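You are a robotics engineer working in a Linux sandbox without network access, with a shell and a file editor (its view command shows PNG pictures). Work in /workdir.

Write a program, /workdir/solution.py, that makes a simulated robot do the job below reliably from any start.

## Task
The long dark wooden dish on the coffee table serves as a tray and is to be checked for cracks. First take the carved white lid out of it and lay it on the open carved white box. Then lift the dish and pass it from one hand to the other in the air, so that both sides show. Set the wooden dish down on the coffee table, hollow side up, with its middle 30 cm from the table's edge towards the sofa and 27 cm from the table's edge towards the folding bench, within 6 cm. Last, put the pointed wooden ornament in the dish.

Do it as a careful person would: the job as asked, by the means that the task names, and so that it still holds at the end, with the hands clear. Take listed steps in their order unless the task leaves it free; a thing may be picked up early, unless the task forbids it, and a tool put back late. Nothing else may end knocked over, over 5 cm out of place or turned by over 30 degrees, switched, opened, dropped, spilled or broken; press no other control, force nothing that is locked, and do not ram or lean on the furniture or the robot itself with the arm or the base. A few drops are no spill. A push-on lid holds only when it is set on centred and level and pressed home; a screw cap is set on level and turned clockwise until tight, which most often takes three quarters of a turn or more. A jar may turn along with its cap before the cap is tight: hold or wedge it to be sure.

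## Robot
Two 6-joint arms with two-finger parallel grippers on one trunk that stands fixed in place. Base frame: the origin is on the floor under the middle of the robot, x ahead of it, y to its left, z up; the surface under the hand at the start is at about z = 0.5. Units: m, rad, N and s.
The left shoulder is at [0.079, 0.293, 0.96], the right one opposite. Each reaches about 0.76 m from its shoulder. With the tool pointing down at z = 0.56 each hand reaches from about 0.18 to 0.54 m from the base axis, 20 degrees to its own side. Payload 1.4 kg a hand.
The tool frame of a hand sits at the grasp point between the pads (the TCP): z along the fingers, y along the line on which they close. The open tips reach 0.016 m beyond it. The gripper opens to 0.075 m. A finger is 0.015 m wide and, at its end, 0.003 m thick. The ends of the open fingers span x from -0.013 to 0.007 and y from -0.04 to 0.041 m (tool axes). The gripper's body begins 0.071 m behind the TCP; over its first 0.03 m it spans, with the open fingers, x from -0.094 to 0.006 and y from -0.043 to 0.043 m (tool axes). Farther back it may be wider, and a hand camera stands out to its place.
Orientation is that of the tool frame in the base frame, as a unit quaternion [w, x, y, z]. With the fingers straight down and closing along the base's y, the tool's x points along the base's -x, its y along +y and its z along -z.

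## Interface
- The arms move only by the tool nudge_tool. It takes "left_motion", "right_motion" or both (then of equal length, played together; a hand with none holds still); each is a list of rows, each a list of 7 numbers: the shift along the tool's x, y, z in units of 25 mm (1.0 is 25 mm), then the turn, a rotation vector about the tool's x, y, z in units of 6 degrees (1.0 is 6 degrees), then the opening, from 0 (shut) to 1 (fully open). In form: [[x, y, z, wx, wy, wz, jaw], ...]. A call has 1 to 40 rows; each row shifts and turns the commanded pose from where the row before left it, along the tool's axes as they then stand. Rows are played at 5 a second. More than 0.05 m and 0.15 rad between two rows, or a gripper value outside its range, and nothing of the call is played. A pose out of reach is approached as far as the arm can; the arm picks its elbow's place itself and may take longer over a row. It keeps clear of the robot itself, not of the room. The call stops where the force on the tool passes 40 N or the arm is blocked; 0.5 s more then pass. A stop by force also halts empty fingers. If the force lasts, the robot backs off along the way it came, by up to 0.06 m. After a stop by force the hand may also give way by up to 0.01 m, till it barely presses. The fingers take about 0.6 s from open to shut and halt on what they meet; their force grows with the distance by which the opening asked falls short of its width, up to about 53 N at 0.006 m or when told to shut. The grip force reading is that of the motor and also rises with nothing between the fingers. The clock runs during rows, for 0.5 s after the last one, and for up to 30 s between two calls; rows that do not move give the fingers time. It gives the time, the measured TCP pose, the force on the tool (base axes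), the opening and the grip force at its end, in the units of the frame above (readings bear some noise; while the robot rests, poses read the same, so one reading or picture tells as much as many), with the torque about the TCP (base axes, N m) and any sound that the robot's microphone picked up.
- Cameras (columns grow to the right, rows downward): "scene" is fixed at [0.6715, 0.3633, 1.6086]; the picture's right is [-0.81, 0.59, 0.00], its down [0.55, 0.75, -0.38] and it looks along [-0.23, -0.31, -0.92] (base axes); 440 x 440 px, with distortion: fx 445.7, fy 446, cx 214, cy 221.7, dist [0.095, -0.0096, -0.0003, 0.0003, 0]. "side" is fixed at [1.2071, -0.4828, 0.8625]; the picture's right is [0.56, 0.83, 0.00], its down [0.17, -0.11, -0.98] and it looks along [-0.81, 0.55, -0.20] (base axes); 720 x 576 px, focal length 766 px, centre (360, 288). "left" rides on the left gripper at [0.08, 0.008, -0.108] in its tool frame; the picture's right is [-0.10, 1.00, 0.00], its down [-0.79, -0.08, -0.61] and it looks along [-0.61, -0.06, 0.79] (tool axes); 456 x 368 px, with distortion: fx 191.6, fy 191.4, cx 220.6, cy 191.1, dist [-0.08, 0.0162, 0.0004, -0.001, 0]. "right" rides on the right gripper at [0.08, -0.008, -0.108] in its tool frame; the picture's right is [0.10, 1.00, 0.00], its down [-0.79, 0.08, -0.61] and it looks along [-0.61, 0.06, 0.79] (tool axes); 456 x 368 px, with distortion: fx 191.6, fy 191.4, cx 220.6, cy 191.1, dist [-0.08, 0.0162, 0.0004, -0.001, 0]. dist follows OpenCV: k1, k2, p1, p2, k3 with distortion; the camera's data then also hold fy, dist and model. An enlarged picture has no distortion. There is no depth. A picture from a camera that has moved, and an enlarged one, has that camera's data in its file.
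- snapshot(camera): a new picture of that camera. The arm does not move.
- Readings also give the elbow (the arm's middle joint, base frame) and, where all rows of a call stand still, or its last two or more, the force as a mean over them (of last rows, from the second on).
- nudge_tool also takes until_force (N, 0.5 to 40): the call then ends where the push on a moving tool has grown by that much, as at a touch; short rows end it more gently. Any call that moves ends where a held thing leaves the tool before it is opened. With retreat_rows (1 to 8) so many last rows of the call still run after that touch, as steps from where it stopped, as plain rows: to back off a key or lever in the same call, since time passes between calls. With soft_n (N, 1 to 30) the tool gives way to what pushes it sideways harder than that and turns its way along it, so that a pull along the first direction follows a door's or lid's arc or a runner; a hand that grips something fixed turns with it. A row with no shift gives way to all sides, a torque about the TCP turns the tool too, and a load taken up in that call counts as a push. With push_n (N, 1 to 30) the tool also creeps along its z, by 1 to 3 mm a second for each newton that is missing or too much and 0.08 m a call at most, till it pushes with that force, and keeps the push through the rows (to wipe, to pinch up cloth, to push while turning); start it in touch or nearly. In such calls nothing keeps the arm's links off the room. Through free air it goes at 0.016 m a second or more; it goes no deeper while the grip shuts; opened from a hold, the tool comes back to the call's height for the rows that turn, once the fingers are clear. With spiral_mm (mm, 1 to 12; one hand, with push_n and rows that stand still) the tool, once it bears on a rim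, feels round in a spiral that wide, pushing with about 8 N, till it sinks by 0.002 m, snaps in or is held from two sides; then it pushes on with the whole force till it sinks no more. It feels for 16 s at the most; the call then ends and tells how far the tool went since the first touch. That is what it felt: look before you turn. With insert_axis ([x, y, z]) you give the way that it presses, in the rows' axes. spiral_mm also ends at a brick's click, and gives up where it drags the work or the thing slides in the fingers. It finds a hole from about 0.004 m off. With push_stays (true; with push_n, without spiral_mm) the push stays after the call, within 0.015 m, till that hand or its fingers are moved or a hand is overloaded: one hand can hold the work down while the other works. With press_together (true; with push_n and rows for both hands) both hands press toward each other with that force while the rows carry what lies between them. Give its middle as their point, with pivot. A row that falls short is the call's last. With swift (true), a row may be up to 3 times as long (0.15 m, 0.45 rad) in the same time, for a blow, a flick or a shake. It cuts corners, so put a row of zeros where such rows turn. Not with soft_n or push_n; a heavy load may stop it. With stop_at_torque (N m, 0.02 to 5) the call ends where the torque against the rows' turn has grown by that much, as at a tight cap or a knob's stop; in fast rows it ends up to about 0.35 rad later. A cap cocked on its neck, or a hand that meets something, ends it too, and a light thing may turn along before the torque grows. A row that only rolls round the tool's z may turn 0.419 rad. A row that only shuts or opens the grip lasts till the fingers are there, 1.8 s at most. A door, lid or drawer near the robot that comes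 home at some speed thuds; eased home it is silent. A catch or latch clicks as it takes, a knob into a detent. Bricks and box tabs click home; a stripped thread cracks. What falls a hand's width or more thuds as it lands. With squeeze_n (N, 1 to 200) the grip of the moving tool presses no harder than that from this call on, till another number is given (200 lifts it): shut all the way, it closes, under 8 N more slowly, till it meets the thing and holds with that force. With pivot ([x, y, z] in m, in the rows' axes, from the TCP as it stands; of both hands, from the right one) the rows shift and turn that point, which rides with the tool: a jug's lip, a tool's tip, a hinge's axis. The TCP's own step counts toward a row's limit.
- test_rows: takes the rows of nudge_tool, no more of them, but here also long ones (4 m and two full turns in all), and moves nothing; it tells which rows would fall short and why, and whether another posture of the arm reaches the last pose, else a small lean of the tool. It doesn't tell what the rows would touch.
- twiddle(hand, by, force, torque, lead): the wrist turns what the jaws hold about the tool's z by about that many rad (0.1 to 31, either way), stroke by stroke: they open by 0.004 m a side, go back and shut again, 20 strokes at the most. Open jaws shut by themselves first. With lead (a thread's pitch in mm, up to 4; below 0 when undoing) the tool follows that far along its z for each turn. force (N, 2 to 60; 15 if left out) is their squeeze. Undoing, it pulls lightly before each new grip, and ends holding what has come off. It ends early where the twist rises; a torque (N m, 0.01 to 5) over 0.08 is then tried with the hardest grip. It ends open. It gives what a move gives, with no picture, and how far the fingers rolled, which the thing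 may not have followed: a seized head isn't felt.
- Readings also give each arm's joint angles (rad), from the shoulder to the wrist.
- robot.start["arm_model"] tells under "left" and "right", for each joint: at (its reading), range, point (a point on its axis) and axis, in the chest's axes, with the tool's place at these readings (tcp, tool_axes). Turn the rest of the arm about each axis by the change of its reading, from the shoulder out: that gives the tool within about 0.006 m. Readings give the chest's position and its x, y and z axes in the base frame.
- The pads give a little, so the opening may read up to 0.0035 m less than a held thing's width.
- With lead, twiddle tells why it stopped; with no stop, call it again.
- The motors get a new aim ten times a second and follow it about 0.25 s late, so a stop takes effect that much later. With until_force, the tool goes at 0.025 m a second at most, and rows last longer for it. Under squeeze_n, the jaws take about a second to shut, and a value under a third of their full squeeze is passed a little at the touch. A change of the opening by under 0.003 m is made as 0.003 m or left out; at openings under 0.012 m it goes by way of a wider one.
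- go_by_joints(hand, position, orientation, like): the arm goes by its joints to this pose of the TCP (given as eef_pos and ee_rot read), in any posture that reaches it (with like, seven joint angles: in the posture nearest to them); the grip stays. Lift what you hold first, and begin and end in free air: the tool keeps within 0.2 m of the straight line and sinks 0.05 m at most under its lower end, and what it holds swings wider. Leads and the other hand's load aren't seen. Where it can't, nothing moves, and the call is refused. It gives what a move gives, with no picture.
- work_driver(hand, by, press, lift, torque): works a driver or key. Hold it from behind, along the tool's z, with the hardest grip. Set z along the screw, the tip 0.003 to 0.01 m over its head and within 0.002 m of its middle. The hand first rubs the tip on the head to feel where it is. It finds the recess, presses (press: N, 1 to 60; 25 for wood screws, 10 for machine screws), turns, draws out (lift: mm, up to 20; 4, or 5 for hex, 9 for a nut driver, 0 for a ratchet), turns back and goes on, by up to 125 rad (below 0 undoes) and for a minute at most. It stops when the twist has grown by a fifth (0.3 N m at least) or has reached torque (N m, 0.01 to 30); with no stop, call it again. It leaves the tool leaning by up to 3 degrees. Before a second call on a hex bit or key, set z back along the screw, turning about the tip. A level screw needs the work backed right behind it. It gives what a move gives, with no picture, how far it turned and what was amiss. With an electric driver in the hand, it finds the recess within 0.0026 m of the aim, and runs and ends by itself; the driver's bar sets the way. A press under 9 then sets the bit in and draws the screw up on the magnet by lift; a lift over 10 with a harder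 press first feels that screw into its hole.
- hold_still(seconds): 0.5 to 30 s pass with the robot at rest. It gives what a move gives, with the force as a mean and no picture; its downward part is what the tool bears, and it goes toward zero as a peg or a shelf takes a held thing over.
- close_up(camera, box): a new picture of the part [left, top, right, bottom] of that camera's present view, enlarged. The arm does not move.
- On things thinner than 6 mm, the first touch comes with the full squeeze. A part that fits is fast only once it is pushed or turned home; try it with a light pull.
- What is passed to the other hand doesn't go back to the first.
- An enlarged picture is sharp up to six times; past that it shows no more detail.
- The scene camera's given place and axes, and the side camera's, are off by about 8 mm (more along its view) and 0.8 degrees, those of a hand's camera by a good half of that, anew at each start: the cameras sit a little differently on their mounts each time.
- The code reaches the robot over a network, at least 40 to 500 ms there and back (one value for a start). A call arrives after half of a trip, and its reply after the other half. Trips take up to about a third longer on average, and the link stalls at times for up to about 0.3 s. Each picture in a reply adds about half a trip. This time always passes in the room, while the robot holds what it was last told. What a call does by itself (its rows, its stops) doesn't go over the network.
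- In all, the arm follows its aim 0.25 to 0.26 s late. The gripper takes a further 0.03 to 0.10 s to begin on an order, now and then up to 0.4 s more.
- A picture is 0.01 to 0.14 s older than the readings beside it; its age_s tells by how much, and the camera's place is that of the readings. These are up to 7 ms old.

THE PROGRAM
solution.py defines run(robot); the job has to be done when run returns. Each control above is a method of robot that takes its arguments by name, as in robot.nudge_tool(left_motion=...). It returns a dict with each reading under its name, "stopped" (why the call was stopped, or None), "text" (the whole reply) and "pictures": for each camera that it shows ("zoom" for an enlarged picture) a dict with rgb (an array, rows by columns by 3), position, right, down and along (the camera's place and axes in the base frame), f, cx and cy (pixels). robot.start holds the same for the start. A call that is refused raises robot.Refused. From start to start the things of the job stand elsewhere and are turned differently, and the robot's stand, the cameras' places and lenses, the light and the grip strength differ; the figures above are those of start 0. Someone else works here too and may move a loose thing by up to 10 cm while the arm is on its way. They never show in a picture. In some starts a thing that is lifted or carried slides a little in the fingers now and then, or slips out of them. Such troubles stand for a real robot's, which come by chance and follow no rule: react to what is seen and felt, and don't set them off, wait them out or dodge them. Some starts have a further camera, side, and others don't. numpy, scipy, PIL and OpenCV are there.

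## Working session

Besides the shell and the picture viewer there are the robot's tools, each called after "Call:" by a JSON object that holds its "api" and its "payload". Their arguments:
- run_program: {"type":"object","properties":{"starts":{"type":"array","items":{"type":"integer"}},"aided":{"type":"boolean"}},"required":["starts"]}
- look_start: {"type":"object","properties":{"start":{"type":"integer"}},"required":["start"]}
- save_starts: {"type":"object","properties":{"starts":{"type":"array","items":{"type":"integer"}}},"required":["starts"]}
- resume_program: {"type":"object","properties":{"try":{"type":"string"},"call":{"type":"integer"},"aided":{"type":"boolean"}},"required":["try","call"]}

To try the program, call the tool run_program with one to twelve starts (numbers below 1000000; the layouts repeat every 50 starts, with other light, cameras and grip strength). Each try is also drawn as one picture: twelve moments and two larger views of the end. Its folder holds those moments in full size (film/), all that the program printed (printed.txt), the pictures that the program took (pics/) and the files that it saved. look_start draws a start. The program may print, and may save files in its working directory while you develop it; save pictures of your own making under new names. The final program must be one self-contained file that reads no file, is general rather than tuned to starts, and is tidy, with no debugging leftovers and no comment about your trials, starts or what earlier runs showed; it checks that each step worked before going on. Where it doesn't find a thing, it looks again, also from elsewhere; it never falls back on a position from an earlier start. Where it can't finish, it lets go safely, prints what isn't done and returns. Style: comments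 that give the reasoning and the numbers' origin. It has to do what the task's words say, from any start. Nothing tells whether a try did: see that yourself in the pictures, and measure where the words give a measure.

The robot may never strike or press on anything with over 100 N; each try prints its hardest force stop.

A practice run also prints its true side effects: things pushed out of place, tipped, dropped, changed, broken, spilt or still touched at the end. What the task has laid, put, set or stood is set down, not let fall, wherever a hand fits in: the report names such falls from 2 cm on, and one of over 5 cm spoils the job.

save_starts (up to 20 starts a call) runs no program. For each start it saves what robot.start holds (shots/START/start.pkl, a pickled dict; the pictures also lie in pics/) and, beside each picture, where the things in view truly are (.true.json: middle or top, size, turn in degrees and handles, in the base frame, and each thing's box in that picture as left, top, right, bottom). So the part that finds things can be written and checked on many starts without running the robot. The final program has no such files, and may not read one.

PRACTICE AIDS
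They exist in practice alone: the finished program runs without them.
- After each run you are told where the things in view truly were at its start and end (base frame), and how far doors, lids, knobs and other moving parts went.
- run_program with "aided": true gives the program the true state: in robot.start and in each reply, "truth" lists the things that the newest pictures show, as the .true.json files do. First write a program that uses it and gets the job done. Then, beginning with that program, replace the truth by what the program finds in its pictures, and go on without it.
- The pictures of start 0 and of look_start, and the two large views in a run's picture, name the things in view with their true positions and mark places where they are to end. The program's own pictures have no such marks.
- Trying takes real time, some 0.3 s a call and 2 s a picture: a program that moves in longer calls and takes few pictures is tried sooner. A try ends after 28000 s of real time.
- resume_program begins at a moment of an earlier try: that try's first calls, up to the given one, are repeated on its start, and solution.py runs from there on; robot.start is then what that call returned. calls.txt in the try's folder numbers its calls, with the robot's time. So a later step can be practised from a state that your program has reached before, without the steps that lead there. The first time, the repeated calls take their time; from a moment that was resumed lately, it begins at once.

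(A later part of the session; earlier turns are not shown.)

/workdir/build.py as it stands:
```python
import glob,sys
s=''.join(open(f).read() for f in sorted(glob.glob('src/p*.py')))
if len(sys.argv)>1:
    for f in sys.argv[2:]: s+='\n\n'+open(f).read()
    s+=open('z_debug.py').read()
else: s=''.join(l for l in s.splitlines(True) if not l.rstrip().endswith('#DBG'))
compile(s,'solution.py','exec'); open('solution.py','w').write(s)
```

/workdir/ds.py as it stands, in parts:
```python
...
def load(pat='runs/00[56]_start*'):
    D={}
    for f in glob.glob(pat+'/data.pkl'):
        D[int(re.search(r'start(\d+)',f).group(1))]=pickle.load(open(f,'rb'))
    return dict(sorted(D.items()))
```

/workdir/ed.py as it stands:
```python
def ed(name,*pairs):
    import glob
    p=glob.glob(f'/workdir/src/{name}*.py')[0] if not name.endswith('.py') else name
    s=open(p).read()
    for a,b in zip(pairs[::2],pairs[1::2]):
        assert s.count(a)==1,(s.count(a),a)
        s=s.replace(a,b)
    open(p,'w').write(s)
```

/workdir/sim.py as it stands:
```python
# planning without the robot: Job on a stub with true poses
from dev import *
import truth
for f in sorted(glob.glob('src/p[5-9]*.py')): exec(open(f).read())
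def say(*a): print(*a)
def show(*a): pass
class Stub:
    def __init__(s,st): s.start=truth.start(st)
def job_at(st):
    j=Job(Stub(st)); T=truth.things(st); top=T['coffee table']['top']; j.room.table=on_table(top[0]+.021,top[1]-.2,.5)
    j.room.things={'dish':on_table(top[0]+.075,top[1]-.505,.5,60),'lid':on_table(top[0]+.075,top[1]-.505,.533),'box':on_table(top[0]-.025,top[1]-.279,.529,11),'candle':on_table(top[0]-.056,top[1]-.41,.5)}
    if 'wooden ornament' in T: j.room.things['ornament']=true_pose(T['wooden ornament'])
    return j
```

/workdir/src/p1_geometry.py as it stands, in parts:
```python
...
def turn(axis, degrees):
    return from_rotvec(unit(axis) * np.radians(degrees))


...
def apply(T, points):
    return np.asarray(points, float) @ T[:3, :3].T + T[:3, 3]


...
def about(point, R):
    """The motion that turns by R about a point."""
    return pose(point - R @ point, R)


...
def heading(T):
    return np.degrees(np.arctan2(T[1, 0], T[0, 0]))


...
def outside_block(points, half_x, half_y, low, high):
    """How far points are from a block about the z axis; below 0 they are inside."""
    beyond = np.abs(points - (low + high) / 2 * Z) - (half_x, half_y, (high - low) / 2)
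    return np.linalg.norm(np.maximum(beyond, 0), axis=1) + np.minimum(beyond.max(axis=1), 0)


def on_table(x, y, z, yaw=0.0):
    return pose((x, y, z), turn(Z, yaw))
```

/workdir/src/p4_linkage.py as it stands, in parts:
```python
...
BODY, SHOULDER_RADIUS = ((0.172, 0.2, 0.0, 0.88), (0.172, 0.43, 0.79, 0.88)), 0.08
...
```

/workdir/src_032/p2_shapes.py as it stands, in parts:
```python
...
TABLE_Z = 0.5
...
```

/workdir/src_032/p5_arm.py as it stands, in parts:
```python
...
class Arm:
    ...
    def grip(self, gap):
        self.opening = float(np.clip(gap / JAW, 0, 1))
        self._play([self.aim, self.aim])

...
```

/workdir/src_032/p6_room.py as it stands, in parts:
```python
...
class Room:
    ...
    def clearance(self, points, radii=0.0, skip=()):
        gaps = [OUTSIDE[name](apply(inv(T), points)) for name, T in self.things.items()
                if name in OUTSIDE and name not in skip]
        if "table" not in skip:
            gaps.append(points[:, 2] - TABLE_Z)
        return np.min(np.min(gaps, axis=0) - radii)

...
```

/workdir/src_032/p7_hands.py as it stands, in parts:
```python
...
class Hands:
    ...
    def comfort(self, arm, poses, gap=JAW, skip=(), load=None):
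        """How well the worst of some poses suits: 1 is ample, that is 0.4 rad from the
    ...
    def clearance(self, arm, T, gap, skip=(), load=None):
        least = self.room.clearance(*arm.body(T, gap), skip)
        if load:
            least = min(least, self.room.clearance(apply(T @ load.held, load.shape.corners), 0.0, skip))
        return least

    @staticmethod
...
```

```bash
cd /workdir; python - <<'E'
from ed import ed
ed('p8','''        for back, high, yaw, angle in product((-0.04, 0, 0.05), (0.2, 0.24, 0.28), range(-40, 61, 20), (110, 95, 75)):
            level = on_table(place[0, 3] - back, place[1, 3] - 0.05, TABLE_Z + high, heading(place) + yaw)
            tools = [level @ about(grip[:3, 3], turn(X, sense * a)) @ grip for a in np.linspace(0, angle, 5)]
            score = min(0.8, self.comfort(arm, tools, arm.gap, load=arm.load))
            plans.append((score * angle / 110 * (1 - abs(back) - high - abs(yaw) / 500), tools[0], tools[-1]))
''','''        for x, y, z, yaw, angle in product((-0.05, 0), (-0.15, -0.05, 0.05), (0.2, 0.24, 0.28),
                                           range(-40, 41, 20), (110, 95, 75)):
            level = on_table(*(place[:3, 3] + (x, y, z)), heading(place) + yaw)
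            tools = [level @ about(grip[:3, 3], turn(X, sense * a)) @ grip for a in np.linspace(0, angle, 5)]
            room = min(self.clearance(arm, T, arm.gap, load=arm.load) for T in tools)
            score = min(0.7, self.comfort(arm, tools, arm.gap), room / 0.08)
            plans.append((score * (angle / 110) ** 3 * (1 - z - abs(yaw) / 500), tools[0], tools[-1]))
''')
E
python t10.py 0 2 3 6 7 8 14 20 22 25 28 33 36 39 | cut -c1-150; python build.py dev
```

```text
0 [0.49 0.38] [ 0.19 -0.22]  0.45|lid 36| 0.91| 0.59|meet [ 580 -120 730] 40 x -5 yaw 50 roll 8| 0.5|110| 0.9|l 0.035 t63 19s
2 [0.44 0.38] [ 0.12 -0.2 ]  0.68|lid 27| 0.93| 0.68|meet [ 580 -120 730] 40 x -5 yaw 50 roll 8| 0.53|110| 1.0|l 0.035 t21 21s
3 [0.44 0.28] [ 0.14 -0.11]  0.9|lid 15| 0.67| 0.4|meet [ 580 -120 730] 60 x -4 yaw 30 roll 8| 0.54|110| 0.4|l 0.069 t58 14s
6 [0.44 0.33] [ 0.13 -0.2 ]  0.84|lid 18| 0.92| 0.51|meet [ 580 -120 730] 40 x -5 yaw 50 roll 8| 0.53|110| 0.45|l 0.069 t58 16s
7 [0.44 0.33] [ 0.16 -0.24]  0.84|lid 18| 0.92| 0.64|meet [ 580 -120 730] 40 x -5 yaw 50 roll 8| 0.53|110| 0.59|l 0.069 t58 17s
8 [0.49 0.38] [ 0.12 -0.1 ]  0.45|lid 36| 0.91| 0.59|meet [ 580 -120 730] 40 x -5 yaw 50 roll 8| 0.5|110| 1.0|l 0.035 t42 16s
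14 [0.49 0.33] [ 0.14 -0.12]  0.73|lid 24| 0.91| 0.61|meet [ 580 -120 730] 40 x -5 yaw 50 roll 8| 0.53|110| 1.0|l 0.035 t63 14s
20 [0.44 0.38] [ 0.01 -0.11]  0.68|lid 27| 0.93| 0.37|meet [ 580 -120 730] 50 x -3 yaw 20 roll 3| 0.53|110| 1.0|l 0.035 t0 7s
22 [0.44 0.33] [ 0.16 -0.19]  0.84|lid 18| 0.92| 0.65|meet [ 580 -120 730] 40 x -5 yaw 50 roll 8| 0.53|110| 0.59|l 0.069 t58 16s
25 [0.49 0.28] [ 0.19 -0.21]  0.8|lid 21| 0.66| 0.11|meet [ 580 -120 730] 60 x -4 yaw 30 roll 8| 0.56|110| 0.12|l 0.069 t66 16s
28 [0.49 0.33] [ 0.05 -0.13]  0.73|lid 24| 0.91| 0.6|meet [ 580 -120 730] 40 x -5 yaw 50 roll 8| 0.53|110| 1.0|l 0.035 t21 14s
33 [0.49 0.33] [ 0.18 -0.21]  0.73|lid 24| 0.91| 0.41|meet [ 580 -120 730] 40 x -5 yaw 50 roll 8| 0.53|110| 0.4|l 0.069 t62 14s
36 [0.44 0.23] [ 0.15 -0.17]  0.9|lid 15| 0.66| 0.57|meet [ 580 -120 730] 50 x -5 yaw 40 roll 8| 0.43|110| 0.59|l 0.069 t58 9s
39 [0.44 0.33] [ 0.12 -0.24]  0.84|lid 18| 0.92| 0.67|meet [ 580 -120 730] 40 x -5 yaw 40 roll 8| 0.56|110| 1.0|l 0.035 t35 12s
```

```bash
cd /workdir; python - <<'E'
from ed import ed
ed('p7','''        if load:
            least = min(least, self.room.clearance(apply(T @ load.held, load.shape.corners), 0.0, skip))
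        return least
''','''        if load:  # the arm keeps itself clear of the robot's body, but not what it holds
            points = apply(T @ load.held, load.shape.corners)
            least = min(least, self.room.clearance(points, 0.0, skip),
                        *(outside_block(points, *part).min() for part in BODY))
        return least
''')
ed('p8','score = min(0.7, self.comfort(arm, tools, arm.gap), room / 0.08)','score = min(0.7, self.comfort(arm, tools, arm.gap), room / 0.07)')
E
python t10.py 0 2 3 6 7 8 14 20 22 25 28 33 36 39 | cut -c1-150; python build.py dev
```

```text
0 [0.49 0.38] [ 0.19 -0.22]  0.45|lid 36| 0.91| 0.59|meet [ 580 -120 730] 40 x -5 yaw 50 roll 8| 0.5|110| 0.9|l 0.035 t63 20s
2 [0.44 0.38] [ 0.12 -0.2 ]  0.68|lid 27| 0.93| 0.68|meet [ 580 -120 730] 40 x -5 yaw 50 roll 8| 0.52|110| 1.0|l 0.035 t21 22s
3 [0.44 0.28] [ 0.14 -0.11]  0.9|lid 15| 0.67| 0.4|meet [ 580 -120 730] 60 x -4 yaw 30 roll 8| 0.54|110| 0.4|l 0.069 t58 15s
6 [0.44 0.33] [ 0.13 -0.2 ]  0.84|lid 18| 0.92| 0.51|meet [ 580 -120 730] 40 x -5 yaw 50 roll 8| 0.53|110| 0.45|l 0.069 t58 18s
7 [0.44 0.33] [ 0.16 -0.24]  0.84|lid 18| 0.92| 0.64|meet [ 580 -120 730] 40 x -5 yaw 50 roll 8| 0.53|110| 0.59|l 0.069 t58 19s
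8 [0.49 0.38] [ 0.12 -0.1 ]  0.45|lid 36| 0.91| 0.59|meet [ 580 -120 730] 40 x -5 yaw 50 roll 8| 0.5|110| 1.0|l 0.035 t42 15s
14 [0.49 0.33] [ 0.14 -0.12]  0.73|lid 24| 0.91| 0.61|meet [ 580 -120 730] 40 x -5 yaw 50 roll 8| 0.53|110| 1.0|l 0.035 t63 16s
20 [0.44 0.38] [ 0.01 -0.11]  0.68|lid 27| 0.93| 0.37|meet [ 580 -120 730] 50 x -3 yaw 20 roll 3| 0.53|110| 1.0|l 0.035 t0 7s
22 [0.44 0.33] [ 0.16 -0.19]  0.84|lid 18| 0.92| 0.65|meet [ 580 -120 730] 40 x -5 yaw 50 roll 8| 0.53|110| 0.59|l 0.069 t58 17s
25 [0.49 0.28] [ 0.19 -0.21]  0.8|lid 21| 0.66| 0.11|meet [ 580 -120 730] 60 x -4 yaw 30 roll 8| 0.56|110| 0.12|l 0.069 t66 15s
28 [0.49 0.33] [ 0.05 -0.13]  0.73|lid 24| 0.91| 0.6|meet [ 580 -120 730] 40 x -5 yaw 50 roll 8| 0.53|110| 1.0|l 0.035 t21 15s
33 [0.49 0.33] [ 0.18 -0.21]  0.73|lid 24| 0.91| 0.41|meet [ 580 -120 730] 40 x -5 yaw 50 roll 8| 0.53|110| 0.4|l 0.069 t62 15s
36 [0.44 0.23] [ 0.15 -0.17]  0.9|lid 15| 0.66| 0.57|meet [ 580 -120 730] 50 x -5 yaw 40 roll 8| 0.41|110| 0.59|l 0.069 t58 11s
39 [0.44 0.33] [ 0.12 -0.24]  0.84|lid 18| 0.92| 0.67|meet [ 580 -120 730] 40 x -5 yaw 40 roll 8| 0.53|110| 1.0|l 0.035 t35 14s
```

Call:
{"api": "run_program", "payload": {"starts": [72,101,104,114,120,129,133,136,100,106,108,125]}}

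```text
start 72: the program ran to its end; ended at 237 s after 129 calls; force stops 0; side effects: none; picture: runs/034_start72/film.png
truly, at the start (base frame, m): carved lid middle [0.495, -0.175, 0.535], turned -90.0 degrees; carved box middle [0.395, 0.051, 0.541], turned -79.0 degrees; wooden dish middle [0.495, -0.175, 0.546], turned -120.0 degrees; coffee table top [0.42, 0.33, 0.5], turned -90.0 degrees; wooden ornament middle [0.604, 0.137, 0.571], turned 52.0 degrees; glass lid middle [0.364, -0.08, 0.628], turned -90.0 degrees; glass coaster middle [0.397, 0.051, 0.526], turned -80.0 degrees; glass coaster middle [0.397, 0.052, 0.521], turned -81.0 degrees; glass coaster middle [0.397, 0.051, 0.516], turned -80.0 degrees; glass coaster middle [0.397, 0.052, 0.511], turned -82.0 degrees; coaster stand middle [0.397, 0.052, 0.523], turned -81.0 degrees; jar candle middle [0.364, -0.08, 0.562], turned 148.0 degrees
truly, at the end (base frame, m): carved lid middle [0.393, 0.051, 0.556], turned -79.0 degrees; carved box middle [0.395, 0.051, 0.541], turned -79.0 degrees; wooden dish middle [0.441, 0.322, 0.546], turned -131.0 degrees; coffee table top [0.42, 0.33, 0.5], turned -90.0 degrees; wooden ornament middle [0.441, 0.324, 0.6], turned 139.0 degrees
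Done.

start 101: the program ran to its end; ended at 235 s after 136 calls; force stops 0; side effects: none; picture: runs/034_start101/film.png
truly, at the start (base frame, m): carved lid middle [0.495, -0.175, 0.535], turned -90.0 degrees; carved box middle [0.395, 0.051, 0.541], turned -79.0 degrees; wooden dish middle [0.495, -0.175, 0.546], turned -120.0 degrees; coffee table top [0.42, 0.33, 0.5], turned -90.0 degrees; wooden ornament middle [0.637, 0.141, 0.571], turned -11.0 degrees; glass lid middle [0.364, -0.08, 0.628], turned -90.0 degrees; jar candle middle [0.364, -0.08, 0.562], turned 148.0 degrees; glass coaster middle [0.397, 0.051, 0.526], turned -80.0 degrees; glass coaster middle [0.397, 0.052, 0.521], turned -81.0 degrees; glass coaster middle [0.397, 0.051, 0.516], turned -80.0 degrees; glass coaster middle [0.397, 0.052, 0.511], turned -82.0 degrees; coaster stand middle [0.397, 0.052, 0.523], turned -81.0 degrees
truly, at the end (base frame, m): carved lid middle [0.395, 0.05, 0.556], turned -79.0 degrees; carved box middle [0.395, 0.051, 0.541], turned -79.0 degrees; wooden dish middle [0.45, 0.326, 0.546], turned -143.0 degrees; coffee table top [0.42, 0.33, 0.5], turned -90.0 degrees; wooden ornament middle [0.453, 0.325, 0.6], turned -52.0 degrees
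Done.

start 104: the program ran to its end; ended at 238 s after 130 calls; force stops 0; side effects: none; picture: runs/034_start104/film.png
truly, at the start (base frame, m): carved lid middle [0.495, -0.125, 0.535], turned -90.0 degrees; carved box middle [0.395, 0.101, 0.541], turned -79.0 degrees; wooden dish middle [0.495, -0.125, 0.546], turned -120.0 degrees; coffee table top [0.42, 0.38, 0.5], turned -90.0 degrees; wooden ornament middle [0.422, 0.245, 0.571], turned -64.0 degrees; glass lid middle [0.364, -0.03, 0.628], turned -90.0 degrees; glass coaster middle [0.397, 0.101, 0.526], turned -80.0 degrees; glass coaster middle [0.397, 0.102, 0.521], turned -81.0 degrees; glass coaster middle [0.397, 0.101, 0.516], turned -80.0 degrees; glass coaster middle [0.397, 0.102, 0.511], turned -82.0 degrees; coaster stand middle [0.397, 0.102, 0.523], turned -81.0 degrees; jar candle middle [0.364, -0.03, 0.562], turned 148.0 degrees
truly, at the end (base frame, m): carved lid middle [0.396, 0.102, 0.556], turned -80.0 degrees; carved box middle [0.395, 0.101, 0.541], turned -79.0 degrees; wooden dish middle [0.447, 0.378, 0.546], turned -155.0 degrees; coffee table top [0.42, 0.38, 0.5], turned -90.0 degrees; wooden ornament middle [0.448, 0.38, 0.6], turned 114.0 degrees
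Done.

start 114: the program ran to its end; ended at 226 s after 129 calls; force stops 0; side effects: none; picture: runs/034_start114/film.png
truly, at the start (base frame, m): carved lid middle [0.545, -0.175, 0.535], turned -90.0 degrees; carved box middle [0.445, 0.051, 0.541], turned -79.0 degrees; wooden dish middle [0.545, -0.175, 0.546], turned -120.0 degrees; coffee table top [0.47, 0.33, 0.5], turned -90.0 degrees; wooden ornament middle [0.634, 0.21, 0.571], turned -51.0 degrees; glass lid middle [0.414, -0.08, 0.628], turned -90.0 degrees; jar candle middle [0.414, -0.08, 0.562], turned 148.0 degrees; glass coaster middle [0.447, 0.051, 0.526], turned -80.0 degrees; glass coaster middle [0.447, 0.052, 0.521], turned -81.0 degrees; glass coaster middle [0.447, 0.051, 0.516], turned -80.0 degrees; glass coaster middle [0.447, 0.052, 0.511], turned -82.0 degrees; coaster stand middle [0.447, 0.052, 0.523], turned -81.0 degrees
truly, at the end (base frame, m): carved lid middle [0.443, 0.05, 0.557], turned -79.0 degrees; carved box middle [0.445, 0.051, 0.541], turned -79.0 degrees; wooden dish middle [0.505, 0.325, 0.546], turned -126.0 degrees; coffee table top [0.47, 0.33, 0.5], turned -90.0 degrees; wooden ornament middle [0.507, 0.325, 0.6], turned -38.0 degrees
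Done.

start 120: the program ran to its end; ended at 252 s after 141 calls; force stops 0; side effects: none; picture: runs/034_start120/film.png
truly, at the start (base frame, m): carved lid middle [0.495, -0.125, 0.535], turned -90.0 degrees; carved box middle [0.395, 0.101, 0.541], turned -79.0 degrees; wooden dish middle [0.495, -0.125, 0.546], turned -120.0 degrees; coffee table top [0.42, 0.38, 0.5], turned -90.0 degrees; wooden ornament middle [0.449, 0.271, 0.571], turned 101.0 degrees; glass lid middle [0.364, -0.03, 0.628], turned -90.0 degrees; jar candle middle [0.364, -0.03, 0.562], turned 148.0 degrees; glass coaster middle [0.397, 0.101, 0.526], turned -80.0 degrees; glass coaster middle [0.397, 0.102, 0.521], turned -81.0 degrees; glass coaster middle [0.397, 0.101, 0.516], turned -80.0 degrees; glass coaster middle [0.397, 0.102, 0.511], turned -82.0 degrees; coaster stand middle [0.397, 0.102, 0.523], turned -81.0 degrees
truly, at the end (base frame, m): carved lid middle [0.395, 0.097, 0.557], turned -79.0 degrees; carved box middle [0.395, 0.095, 0.541], turned -79.0 degrees; wooden dish middle [0.435, 0.391, 0.546], turned -159.0 degrees; coffee table top [0.42, 0.38, 0.5], turned -90.0 degrees; wooden ornament middle [0.434, 0.394, 0.6], turned 109.0 degrees
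Done.

start 129: the program ran to its end; ended at 272 s after 161 calls; force stops 0; side effects: none; picture: runs/034_start129/film.png
truly, at the start (base frame, m): carved lid middle [0.495, -0.125, 0.535], turned -90.0 degrees; carved box middle [0.395, 0.101, 0.541], turned -79.0 degrees; wooden dish middle [0.495, -0.125, 0.546], turned -120.0 degrees; coffee table top [0.42, 0.38, 0.5], turned -90.0 degrees; wooden ornament middle [0.627, 0.197, 0.571], turned 41.0 degrees; glass lid middle [0.364, -0.03, 0.628], turned -90.0 degrees; jar candle middle [0.364, -0.03, 0.562], turned 148.0 degrees; glass coaster middle [0.397, 0.101, 0.526], turned -80.0 degrees; glass coaster middle [0.397, 0.102, 0.521], turned -81.0 degrees; glass coaster middle [0.397, 0.101, 0.516], turned -80.0 degrees; glass coaster middle [0.397, 0.102, 0.511], turned -82.0 degrees; coaster stand middle [0.397, 0.102, 0.523], turned -81.0 degrees
truly, at the end (base frame, m): carved lid middle [0.394, 0.094, 0.558], turned -74.0 degrees; carved box middle [0.394, 0.089, 0.541], turned -73.0 degrees; wooden dish middle [0.441, 0.373, 0.546], turned -129.0 degrees; coffee table top [0.42, 0.38, 0.5], turned -90.0 degrees; wooden ornament middle [0.438, 0.37, 0.6], turned 143.0 degrees
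Done.

start 133: the program ran to its end; ended at 225 s after 133 calls; force stops 0; side effects: none; picture: runs/034_start133/film.png
truly, at the start (base frame, m): carved lid middle [0.545, -0.175, 0.535], turned -90.0 degrees; carved box middle [0.445, 0.051, 0.541], turned -79.0 degrees; wooden dish middle [0.545, -0.175, 0.546], turned -120.0 degrees; coffee table top [0.47, 0.33, 0.5], turned -90.0 degrees; wooden ornament middle [0.673, 0.119, 0.571], turned 71.0 degrees; glass lid middle [0.414, -0.08, 0.628], turned -90.0 degrees; jar candle middle [0.414, -0.08, 0.562], turned 148.0 degrees; glass coaster middle [0.447, 0.051, 0.526], turned -80.0 degrees; glass coaster middle [0.447, 0.052, 0.521], turned -81.0 degrees; glass coaster middle [0.447, 0.051, 0.516], turned -80.0 degrees; glass coaster middle [0.447, 0.052, 0.511], turned -82.0 degrees; coaster stand middle [0.447, 0.052, 0.523], turned -81.0 degrees
truly, at the end (base frame, m): carved lid middle [0.444, 0.051, 0.556], turned -79.0 degrees; carved box middle [0.445, 0.051, 0.541], turned -79.0 degrees; wooden dish middle [0.488, 0.323, 0.546], turned -132.0 degrees; coffee table top [0.47, 0.33, 0.5], turned -90.0 degrees; wooden ornament middle [0.492, 0.316, 0.595], turned 138.0 degrees
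Done.

start 136: the program ran to its end; ended at 238 s after 141 calls; force stops 0; side effects: none; picture: runs/034_start136/film.png
truly, at the start (base frame, m): carved lid middle [0.495, -0.275, 0.535], turned -90.0 degrees; carved box middle [0.395, -0.049, 0.541], turned -79.0 degrees; wooden dish middle [0.495, -0.275, 0.546], turned -120.0 degrees; coffee table top [0.42, 0.23, 0.5], turned -90.0 degrees; wooden ornament middle [0.59, 0.055, 0.571], turned 62.0 degrees; glass lid middle [0.364, -0.18, 0.628], turned -90.0 degrees; jar candle middle [0.364, -0.18, 0.562], turned 148.0 degrees; glass coaster middle [0.397, -0.049, 0.526], turned -80.0 degrees; glass coaster middle [0.397, -0.048, 0.521], turned -81.0 degrees; glass coaster middle [0.397, -0.049, 0.516], turned -80.0 degrees; glass coaster middle [0.397, -0.048, 0.511], turned -82.0 degrees; coaster stand middle [0.397, -0.048, 0.523], turned -81.0 degrees
truly, at the end (base frame, m): carved lid middle [0.394, -0.052, 0.558], turned -79.0 degrees; carved box middle [0.395, -0.049, 0.541], turned -79.0 degrees; wooden dish middle [0.433, 0.224, 0.546], turned -139.0 degrees; coffee table top [0.42, 0.23, 0.5], turned -90.0 degrees; wooden ornament middle [0.434, 0.226, 0.6], turned 131.0 degrees
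Setback: the right arm was stopped: stopped in row 8 (right hand): the held thing left the tool; the commanded pose is now the measured one
Done.

start 100: the program ran to its end; ended at 267 s after 132 calls; force stops 0; side effects: none; picture: runs/034_start100/film.png
truly, at the start (base frame, m): carved lid middle [0.545, -0.125, 0.535], turned -90.0 degrees; carved box middle [0.445, 0.101, 0.541], turned -79.0 degrees; wooden dish middle [0.545, -0.125, 0.546], turned -120.0 degrees; coffee table top [0.47, 0.38, 0.5], turned -90.0 degrees; wooden ornament middle [0.682, 0.157, 0.571], turned 158.0 degrees; glass lid middle [0.414, -0.03, 0.628], turned -90.0 degrees; jar candle middle [0.414, -0.03, 0.562], turned 148.0 degrees; glass coaster middle [0.447, 0.101, 0.526], turned -80.0 degrees; glass coaster middle [0.447, 0.102, 0.521], turned -81.0 degrees; glass coaster middle [0.447, 0.101, 0.516], turned -80.0 degrees; glass coaster middle [0.447, 0.102, 0.511], turned -82.0 degrees; coaster stand middle [0.447, 0.102, 0.523], turned -81.0 degrees
truly, at the end (base frame, m): carved lid middle [0.444, 0.1, 0.556], turned -79.0 degrees; carved box middle [0.445, 0.1, 0.541], turned -79.0 degrees; wooden dish middle [0.489, 0.371, 0.546], turned -116.0 degrees; coffee table top [0.47, 0.38, 0.5], turned -90.0 degrees; wooden ornament middle [0.488, 0.376, 0.6], turned 154.0 degrees
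Done.

start 106: the program ran to its end; ended at 244 s after 134 calls; force stops 0; side effects: none; picture: runs/034_start106/film.png
truly, at the start (base frame, m): carved lid middle [0.495, -0.175, 0.535], turned -90.0 degrees; carved box middle [0.395, 0.051, 0.541], turned -79.0 degrees; wooden dish middle [0.495, -0.175, 0.546], turned -120.0 degrees; coffee table top [0.42, 0.33, 0.5], turned -90.0 degrees; wooden ornament middle [0.569, 0.128, 0.571], turned 79.0 degrees; glass coaster middle [0.397, 0.051, 0.526], turned -80.0 degrees; glass coaster middle [0.397, 0.052, 0.521], turned -81.0 degrees; glass coaster middle [0.397, 0.051, 0.516], turned -80.0 degrees; glass coaster middle [0.397, 0.052, 0.511], turned -82.0 degrees; coaster stand middle [0.397, 0.052, 0.523], turned -81.0 degrees; glass lid middle [0.364, -0.08, 0.628], turned -90.0 degrees; jar candle middle [0.364, -0.08, 0.562], turned 148.0 degrees
truly, at the end (base frame, m): carved lid middle [0.397, 0.049, 0.559], turned -79.0 degrees; carved box middle [0.395, 0.051, 0.541], turned -79.0 degrees; wooden dish middle [0.434, 0.319, 0.546], turned -132.0 degrees; coffee table top [0.42, 0.33, 0.5], turned -90.0 degrees; wooden ornament middle [0.434, 0.319, 0.6], turned 142.0 degrees
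Setback: no hand reaches both lid and box
Done.

start 108: the program ran to its end; ended at 415 s after 244 calls; force stops 0; side effects: none; picture: runs/034_start108/film.png
truly, at the start (base frame, m): carved lid middle [0.545, -0.125, 0.535], turned -90.0 degrees; carved box middle [0.445, 0.101, 0.541], turned -79.0 degrees; wooden dish middle [0.545, -0.125, 0.546], turned -120.0 degrees; coffee table top [0.47, 0.38, 0.5], turned -90.0 degrees; wooden ornament middle [0.615, 0.276, 0.571], turned 36.0 degrees; glass lid middle [0.414, -0.03, 0.628], turned -90.0 degrees; glass coaster middle [0.447, 0.101, 0.526], turned -80.0 degrees; glass coaster middle [0.447, 0.102, 0.521], turned -81.0 degrees; glass coaster middle [0.447, 0.101, 0.516], turned -80.0 degrees; glass coaster middle [0.447, 0.102, 0.511], turned -82.0 degrees; coaster stand middle [0.447, 0.102, 0.523], turned -81.0 degrees; jar candle middle [0.414, -0.03, 0.562], turned 148.0 degrees
truly, at the end (base frame, m): carved lid middle [0.442, 0.102, 0.559], turned -79.0 degrees; carved box middle [0.445, 0.101, 0.541], turned -79.0 degrees; wooden dish middle [0.484, 0.377, 0.546], turned -133.0 degrees; coffee table top [0.47, 0.38, 0.5], turned -90.0 degrees; wooden ornament middle [0.482, 0.378, 0.6], turned 134.0 degrees
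Setback: the right arm was stopped: stopped in row 7 (right hand): the held thing left the tool; the commanded pose is now the measured one
Setback: the lid is not seen where it was
Setback: something holds the left hand back
Setback: something holds the left hand back
Done.

start 125: the program ran to its end; ended at 229 s after 127 calls; force stops 0; side effects: none; picture: runs/034_start125/film.png
truly, at the start (base frame, m): carved lid middle [0.545, -0.225, 0.535], turned -90.0 degrees; carved box middle [0.445, 0.001, 0.541], turned -79.0 degrees; wooden dish middle [0.545, -0.225, 0.546], turned -120.0 degrees; coffee table top [0.47, 0.28, 0.5], turned -90.0 degrees; wooden ornament middle [0.678, 0.071, 0.571], turned 82.0 degrees; glass lid middle [0.414, -0.13, 0.628], turned -90.0 degrees; jar candle middle [0.414, -0.13, 0.562], turned 148.0 degrees; glass coaster middle [0.447, 0.001, 0.526], turned -80.0 degrees; glass coaster middle [0.447, 0.002, 0.521], turned -81.0 degrees; glass coaster middle [0.447, 0.001, 0.516], turned -80.0 degrees; glass coaster middle [0.447, 0.002, 0.511], turned -82.0 degrees; coaster stand middle [0.447, 0.002, 0.523], turned -81.0 degrees
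truly, at the end (base frame, m): carved lid middle [0.444, 0.0, 0.556], turned -79.0 degrees; carved box middle [0.445, 0.0, 0.541], turned -79.0 degrees; wooden dish middle [0.48, 0.275, 0.546], turned -149.0 degrees; coffee table top [0.47, 0.28, 0.5], turned -90.0 degrees; wooden ornament middle [0.478, 0.275, 0.6], turned 125.0 degrees
Done.
```

```bash
cd /workdir; for s in 120 129; do echo == $s; sed -n '/STEP lay/,/STEP pass/p' runs/034_start$s/dbg.txt | grep -v "plan score\|  candle\|  dish\|  ornament" | cut -c1-160; done
```

```text
== 120
[10] STEP lay_lid
[11] right travel False 0 0.04
[14] right sees lid [-0.5 -2.   2.9] [11.8 14.4  1.8] 0.94
[14]    offset [ -9.2 -14.6  -1.5] skew [0.7 2.  2.9]
[14] lid tilt 27 lean 0
[16] right sees lid [ 0.  -0.4 -0.1] [-0.4  1.2  0.8] 0.93
[16]    offset [ -8.5 -15.8  -2.3] skew [0.7 2.4 2.8]
[17]    settle [-3.6  2.2  0.3]
[18]    settle [ 1.8 -2.3  1.2]
[19]    settle [ 2.8 -1.4  0.4]
[20]    settle [-1.5  0.7  0.1]
[21] at lid [-4.4  3.5  0.4 -0.4 -0.6  0. ] [ 0.0043  0.0037 -0.0013]
[22] gap 0.0679 55.9
[24] right holds [ 5.5 -1.7 -0.6 -8.  -5.2  1.5] 0.90 0.0679
[24] right travel True 0.13 0.08
[28] right sees box [ 1.  -0.3 -0.7] [-4.5  5.7  4.1] 0.83
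[28]    offset [ -3.4 -19.5  -6.3] skew [1.2 2.8 1.8]
[30] right holds [ 0.1 -0.1 -0.1 -0.2 -0.  -0. ] 0.81 0.0679
[32]    settle [-5.3  3.9 -0. ]
[33]    settle [2.6 0.  0.4]
[34]    settle [1.1 0.1 0. ]
[34] at seat [-1.1  0.1  4.5  0.   0.2 -0. ]
[37] right travel False 0.08 0
[42]   lid [385.3  92.5 555.3   0.5   0.2  10.8] 0.80
[42]   lid again [385.3  92.4 555.9   1.4   0.8  10.7] 0.80
[43] room candle [356. -36. 500.] 9 | dish [ 485. -131.  500.] 60 | box [386.  96. 529.] 11 | ornament [439. 268. 500.] -78 | lid [385.  92. 556.] 11 | 
[43] STEP pass_dish
== 129
[10] STEP lay_lid
[11] right travel False 0 0.04
[14] right sees lid [ 2.  -2.3  1.5] [-4.8 19.1  3.4] 0.86
[14]    offset [  7.9 -15.9  -2.9] skew [2.4 2.3 0.4]
[14] lid tilt 24 lean 0
[16] right sees lid [ 0.1 -0.4  0.1] [ 0.3  1.4 -0.8] 0.85
[16]    offset [  8.  -17.3  -2.1] skew [2.6 2.7 0.5]
[17]    settle [-1.9  2.8  0.8]
[18]    settle [-2.8 -0.5  0.9]
[19]    settle [ 3.  -0.2  0.9]
[20]    settle [ 1.8 -1.   0.3]
[21] at lid [-3.4  1.8  0.8 -0.3 -0.8  0.5] [ 0.0036  0.0019 -0.0023]
[22] gap 0.0675 53.2
[24] right holds [ 4.2 -1.  -0.7 -6.  -4.3  1.9] 0.76 0.0675
[24] right travel True 0.13 0.08
[28] right sees box [ 0.7  0.5 -1. ] [-4.2  8.4  1.8] 0.78
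[28]    offset [ 11.3 -24.2  -3.8] skew [ 2.9  2.3 -0.7]
[30] right holds [-0.2 -0.1  0.2 -0.3 -0.  -0. ] 0.80 0.0675
[32]    settle [-1.2  2.3 -2.6]
[33]    settle [-2.2  0.8 -1.9]
[34]    settle [-1.9  1.8 -1.6]
[35]    settle [-3.6  1.6 -1.8]
[36]    settle [-2.3  2.7 -2.2]
[37] at seat [ 1.9  1.9  6.6  0.6 -0.5 -0.1]
[40] right travel False 0.13 0
[45]   lid [403.3  79.1 556.   -0.5  -0.2  16. ] 0.79
[45]   lid again [403.4  79.  556.1  -1.3  -0.8  16. ] 0.80
[46] room candle [369. -38. 500.] 8 | dish [ 504. -133.  500.] 60 | box [403.  93. 529.] 11 | ornament [637. 193. 499.] 45 | lid [403.  79. 556.] 16 | 
[46] STEP lay_lid
[47] left travel False 0 0
[49] left sees lid [-1.4 -1.2  1.5] [  2.4 -27.    2.5] 0.90
[49]    offset [ 8.9  2.8 -2.5] skew [0. 0. 0.]
[49] lid tilt 36 lean 2
[51] left sees lid [-0.5  0.   0.3] [-2.5 -0.6 -0.2] 0.87
[51]    offset [11.3  3.3 -2.3] skew [ 0. -0.  0.]
[52]    settle [ 0.4  1.8 -0.4]
[53]    settle [ 1.  -0.9  0.4]
[54] at lid [-2.5  2.6  1.5 -0.6 -0.3 -0.3] [ 0.0027 -0.0029  0.0003]
[55] gap 0.0671 52.4
[57] left holds [ 3.3 -0.3 -2.2  0.7  0.1  0.1] 0.80 0.0671
[57] left travel True 0.13 0
[60] left sees box [-2.4 -0.8  7.1] [  1.9 -11.4   2.2] 0.91
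[60]    offset [12.6 10.2 -3.9] skew [4.5 2.4 5.6]
[62] left holds [-0.3 -0.   0.3 -0.2  0.1 -0.1] 0.87 0.0671
[64]    settle [-2.2  1.7  0.2]
[65]    settle [ 1.3 -0.2 -0.1]
[65] at seat [-0.3  1.2  4.2  0.2  0.2  0.1]
[68] left travel False 0.04 0
[73]   lid [401.5  85.7 557.3   0.3  -0.1  16.3] 0.85
[73]   lid again [401.4  86.2 556.1   1.   -0.5  16.2] 0.85
[74] room candle [369. -37. 500.] 7 | dish [ 504. -133.  500.] 60 | box [403.  93. 529.] 11 | ornament [637. 193. 499.] 45 | lid [401.  86. 556.] 16 | 
[74] STEP pass_dish
```

```bash
cd /workdir; echo == 106; sed -n '/STEP lay/,/SETBACK/p' runs/034_start106/dbg.txt | cut -c1-160 | head -20; echo == 133; sed -n '/STEP put/,$p' runs/034_start133/dbg.txt | cut -c1-160
```

```text
== 106
[10] STEP lay_lid
[10] SETBACK no hand reaches both lid and box
[15] STEP lay_lid
[15] plan score 0.88
[16] plan score 0.05
[16] right travel False 0 0
[18] right sees lid [-1.  -2.4  2.8] [19.1 25.5 -0.4] 0.94
[18]    offset [-16.6 -26.    0.9] skew [-0.2  2.4  2.9]
[18] plan score 0.83
[18] lid tilt 18 lean 0
[20] right sees lid [-0.  -0.3 -0.2] [-1.2  2.1  1.1] 0.89
[20]    offset [-15.2 -28.1  -0.2] skew [-0.3  2.7  2.8]
[21]    settle [-3.8  0.9 -0.2]
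[22]    settle [ 4.9 -0.4  0.7]
[23]    settle [ 2.6 -2.2  1. ]
[24]    settle [ 2.  -0.   0.7]
[25]    settle [ 2.2 -1.1  1.1]
[27] at lid [-2.   1.5  0.2 -0.1 -0.4  0.2] [ 0.0021  0.0015 -0.0025]
[28] gap 0.0671 58.9
[30] right holds [ 1.8  0.3  0.  -0.4  1.4 -0.5] 0.85 0.0671
== 133
[98] STEP put_ornament
[98] plan score 0.47
[98] ornament plan left tilt 62 (0.055, 0.069)
[99] plan score 0.06
[99] left travel False 0 0.04
[102] left sees ornament [ 0.1 -3.  -2.3] [ 11.3 -14.2 -13.7] 0.88
[102] left sees ornament [-2.3  1.4 -2.8] [  2.2 -18.  -11.4] 0.56
[102]    offset [ 5.  -3.5 19.4] skew [-1.5  2.8 -2. ]
[104] left sees ornament [0.3 0.3 0.3] [ 6.2 -6.7  3.3] 0.80
[104]    offset [-1.6  4.2 15.6] skew [-1.1  2.4 -2.1]
[105]    settle [ 0.6  0.4 -0.3]
[107] gap 0.0648 53.5
[109] left holds [-9.5  2.9 -2.6  1.1  2.6 -1.5] 0.92 0.0648
[109] plan score 0.05
[109] left travel True 0.04 0.04
[113] left sees dish [0.1 2.3 1.9] [-14.1   9.6  11.3] 0.99
[113]    offset [ 4.1 -3.6  2.6] skew [ 1.3  0.9 -3. ]
[114] left holds [-0.4 -0.4  0.  -1.9  1.9 -0.4] 0.88 0.0646
[116]    settle [ 0.2 -1.4  0.1]
[117]    settle [ 2.6  3.2 -0. ]
[118]    settle [-0.6 -0.2  0.5]
[119]    lower 0.6106 0.0 [-1.3, 0.7, 2.5]
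[120]    lower 0.6052 0.0 [-0.9, -0.2, 2.1]
[121]    lower 0.6027 0.0015 [-0.9, -1.7, 4.5]
[122]    lower 0.6002 0.003 [-0.4, -1.1, 4.3]
[123]    lower 0.6003 0.0071 [-0.3, -0.8, 5.8]
[127] plan score 0.05
[127] left travel False 0.13 0
[130]   candle [419.6 -80.  501.    0.6   0.6  -0.3] 0.91
[131]   dish [495.6 322.5 501.    0.3  -0.8  47.7] 0.92
[132]   lid [452.6  48.5 555.   -0.3  -0.1  11.1] 0.83
[132]   lid again [452.7  48.2 556.   -1.   -0.2  11.1] 0.83
[133]   ornament [500.7 325.5 528.   -3.9  -2.6 136.5] [0.5  0.37 0.36] 0.9
[133] room candle [420. -80. 500.] -0 | box [453.  49. 529.] 11 | lid [453.  48. 556.] 11 | dish [496. 323. 500.] 48 | ornament [501. 325. 528.] 136 lean 4 | 
[133] end time [223.2]
```

```bash
cd /workdir; sed -n '1,/STEP lay/p' runs/034_start106/dbg.txt | cut -c1-170; sed -n '/SETBACK/,/STEP/p' runs/034_start106/dbg.txt | cut -c1-170; echo; grep -v "plan score\|  candle\|  dish\|  ornament" runs/034_start108/dbg.txt | sed -n '/STEP lay/,/STEP pass/p' | cut -c1-170; ls runs/034_start133 runs/034_start133/film
```

```text
[0] plan score 0.29
[0] right travel False 0 0
[1] plan score 0.32
[1] left travel False 0 0
[3] right fingers [-1.3 -1.1 -3.6  0.   0.5  0. ] 0.90
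[4] left fingers [ 2.7 -2.  -3.7 -0.2 -0.1  0.2] 0.70
[5] table [418.4 105.4 481.3  -0.3  -0.1  -2.1] 0.76
[6]   candle [379.5  27.8 499.5   0.4   0.1 -19.8] 0.74
[7]   dish [ 480.9 -196.   504.4    0.2   -0.1   59.9] 0.85
[8]   lid [ 481.2 -196.1  536.4   -0.1    0.1    0.1] 0.86
[8]   lid again [ 481.5 -196.3  533.8   -0.5    0.5   -0. ] 0.85
[9]   box [381.8  30.7 533.3  -0.3   0.5  10.7] 0.95
[10]   ornament [556.7 107.7 499.6  -0.1  -0.1  76.3] [0.63 0.25 0.26] 0.76
[10] room candle [380.  28. 500.] -20 | dish [ 482. -196.  500.] 60 | lid [ 482. -196.  534.] -0 | box [382.  31. 529.] 11 | ornament [557. 108. 500.] 76 | 
[10] STEP lay_lid
[10] SETBACK no hand reaches both lid and box
[11]   candle [350.3 -99.1 503.1  -1.    0.5   8.4] 0.68
[12]   dish [ 480.9 -196.   504.7    0.1   -0.    59.9] 0.86
[13]   lid [ 481.2 -196.   536.7   -0.1    0.1    0.1] 0.87
[13]   lid again [ 481.5 -196.2  533.7   -0.6    0.5    0. ] 0.86
[14]   box [381.8  30.7 533.2  -0.3   0.5  10.7] 0.96
[15]   ornament [556.6 107.8 499.5  -0.1  -0.1  76.1] [0.65 0.24 0.25] 0.76
[15] room candle [350. -99. 500.] 8 | dish [ 482. -196.  500.] 60 | lid [ 482. -196.  534.] 0 | box [382.  31. 529.] 11 | ornament [557. 108. 500.] 76 | 
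[15] STEP lay_lid

[10] STEP lay_lid
[11] right travel False 0 0.04
[14] right sees lid [ 1.1  4.  -1.4] [ 17.5  -5.8 -12.6] 0.96
[14]    offset [-24.9   7.1  10.8] skew [ 0.1 -4.  -1.8]
[14] lid tilt 39 lean 0
[16] right sees lid [ 0.  -0.2 -0.1] [ 0.9 -1.4 -0.4] 0.91
[16]    offset [-25.6   8.5  11.3] skew [ 0.1 -3.7 -1.9]
[17]    settle [-4.8  1.5  1.8]
[18]    settle [ 0.9 -0.1  0.8]
[19] at lid [-6.3  2.3  1.4 -0.3 -0.5  0.2] [ 0.0059  0.0024 -0.    ]
[20] gap 0.0671 52.3
[21] STOPPED stopped in row 7 (right hand): the held thing left the tool; the commanded pose is now the measured one
[21] SETBACK the right arm was stopped: stopped in row 7 (right hand): the held thing left the tool; the commanded pose is now the measured one
[23] right travel False 0.04 0
[28]   lid [ 521.2 -114.5  531.    -0.2    0.3    2.8] 0.62
[28]   lid again [ 520.5 -115.7  533.3   -7.8    9.4    3.7] 0.87
[29]   box [423.6 104.7 531.3   0.6   0.2  11.7] 0.92
[30] room candle [397. -27. 500.] 1 | dish [ 525. -120.  500.] 60 | box [423. 105. 529.] 12 | ornament [592. 284. 499.] 40 | lid [ 520. -116.  533.] 3 lean 2 | 
[30] STEP lay_lid
[31] right travel False 0 0.04
[34] right sees lid [-7.9 13.3  0.4] [ 16.6  -4.8 -12.1] 0.97
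[34]    offset [-16.6   4.8  12.1] skew [ 0. -0. -0.]
[34] lid tilt 42 lean 16
[36] right sees lid [-0.4 -0.4 -0.3] [ 4.3 -1.9  2.2] 0.94
[36]    offset [-21.    6.7   9.9] skew [ 0. -0.  0.]
[37]    settle [-3.1  0.5 -0.1]
[38]    settle [-0.2  0.2  0. ]
[39] at lid [-11.    1.6  -0.9  -0.4  -1.6   0.5] [0.0079 0.0017 0.0083]
[42] right sees lid [ 0.3 -0.5 -3.4] [ 0.3 -1.3 -5.9] 0.27
[42] SETBACK the lid is not seen where it was
[43] right travel False 0.08 0
[48]   lid [ 519.9 -116.6  532.6    0.4   -0.     4.7] 0.83
[48]   lid again [ 520.  -116.4  533.6    4.4    0.1    4.4] 0.86
[49]   box [423.6 104.7 531.4   0.6   0.3  11.7] 0.92
[50] room candle [396. -28. 500.] 3 | dish [ 525. -120.  500.] 61 | box [423. 105. 529.] 12 | ornament [593. 284. 499.] 44 | lid [ 520. -116.  534.] 4 lean 2 | 
[50] STEP lay_lid
[51] right travel False 0 0.04
[54] right sees lid [ 7.  -0.2 -2. ] [ 17.5  -4.2 -14. ] 0.96
[54]    offset [-17.5   4.2  14. ] skew [ 0. -0. -0.]
[54] lid tilt 36 lean 8
[56] right sees lid [ 0.3 -0.2 -0.1] [ 5.2 -2.3  1.7] 0.93
[56]    offset [-22.7   6.5  12.2] skew [-0.  0. -0.]
[57]    settle [-1.6  1.   0.5]
[58] at lid [-4.3  2.2 -0.2 -0.1 -0.4  0.1] [0.0034 0.0022 0.0027]
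[59] gap 0.0671 52.0
[61] right holds [ 2.5  0.5  1.1 -0.3  0.7 -0.4] 0.88 0.0671
[61] right travel True 0.13 0.08
[65] right sees box [-0.1  2.8 -1.3] [-2.3 -3.2  4.3] 0.81
[65]    offset [-26.    9.3   7.6] skew [-0.5 -2.7 -1.3]
[67] right holds [ 0.5 -0.1 -0.6  0.  -0.1  0.1] 0.89 0.0671
[69]    settle [1.8 1.  1.3]
[69] at seat [-0.7  1.   2.8  0.1  0.1  0.3]
[72] right travel False 0.08 0.04
[78]   lid [419.3 107.4 552.9  -0.3   0.1  11.9] 0.89
[78]   lid again [419.8 106.3 555.8  -1.1   0.4  12. ] 0.89
[79] room candle [396. -27. 500.] 1 | dish [ 525. -120.  500.] 61 | box [423. 105. 529.] 12 | ornament [593. 283. 499.] 43 | lid [420. 106. 556.] 12 | 
[79] STEP pass_dish
runs/034_start133:
calls.txt
d003_fingers.jpg
d004_fingers.jpg
d010_findornament.jpg
d014_lid.jpg
d016_lid.jpg
d024_heldlid.jpg
d028_box.jpg
d030_heldlid.jpg
d043_findornament.jpg
d046_dish.jpg
d048_dish.jpg
d053_helddish.jpg
d055_helddish.jpg
d059_dish.jpg
d061_dish.jpg
d070_helddish.jpg
d074_helddish.jpg
d076_helddish.jpg
d098_findornament.jpg
d102_ornament.jpg
d104_ornament.jpg
d109_heldornament.jpg
d113_dish.jpg
d114_heldornament.jpg
d133_findornament.jpg
dbg.txt
film
film.png
pics
printed.txt
rec.pkl
solution.py
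views.pkl

runs/034_start133/film:
00_0s.png
01_8s.png
02_30s.png
03_46s.png
04_61s.png
05_83s.png
06_99s.png
07_127s.png
08_154s.png
09_178s.png
10_209s.png
11_225s.png
```

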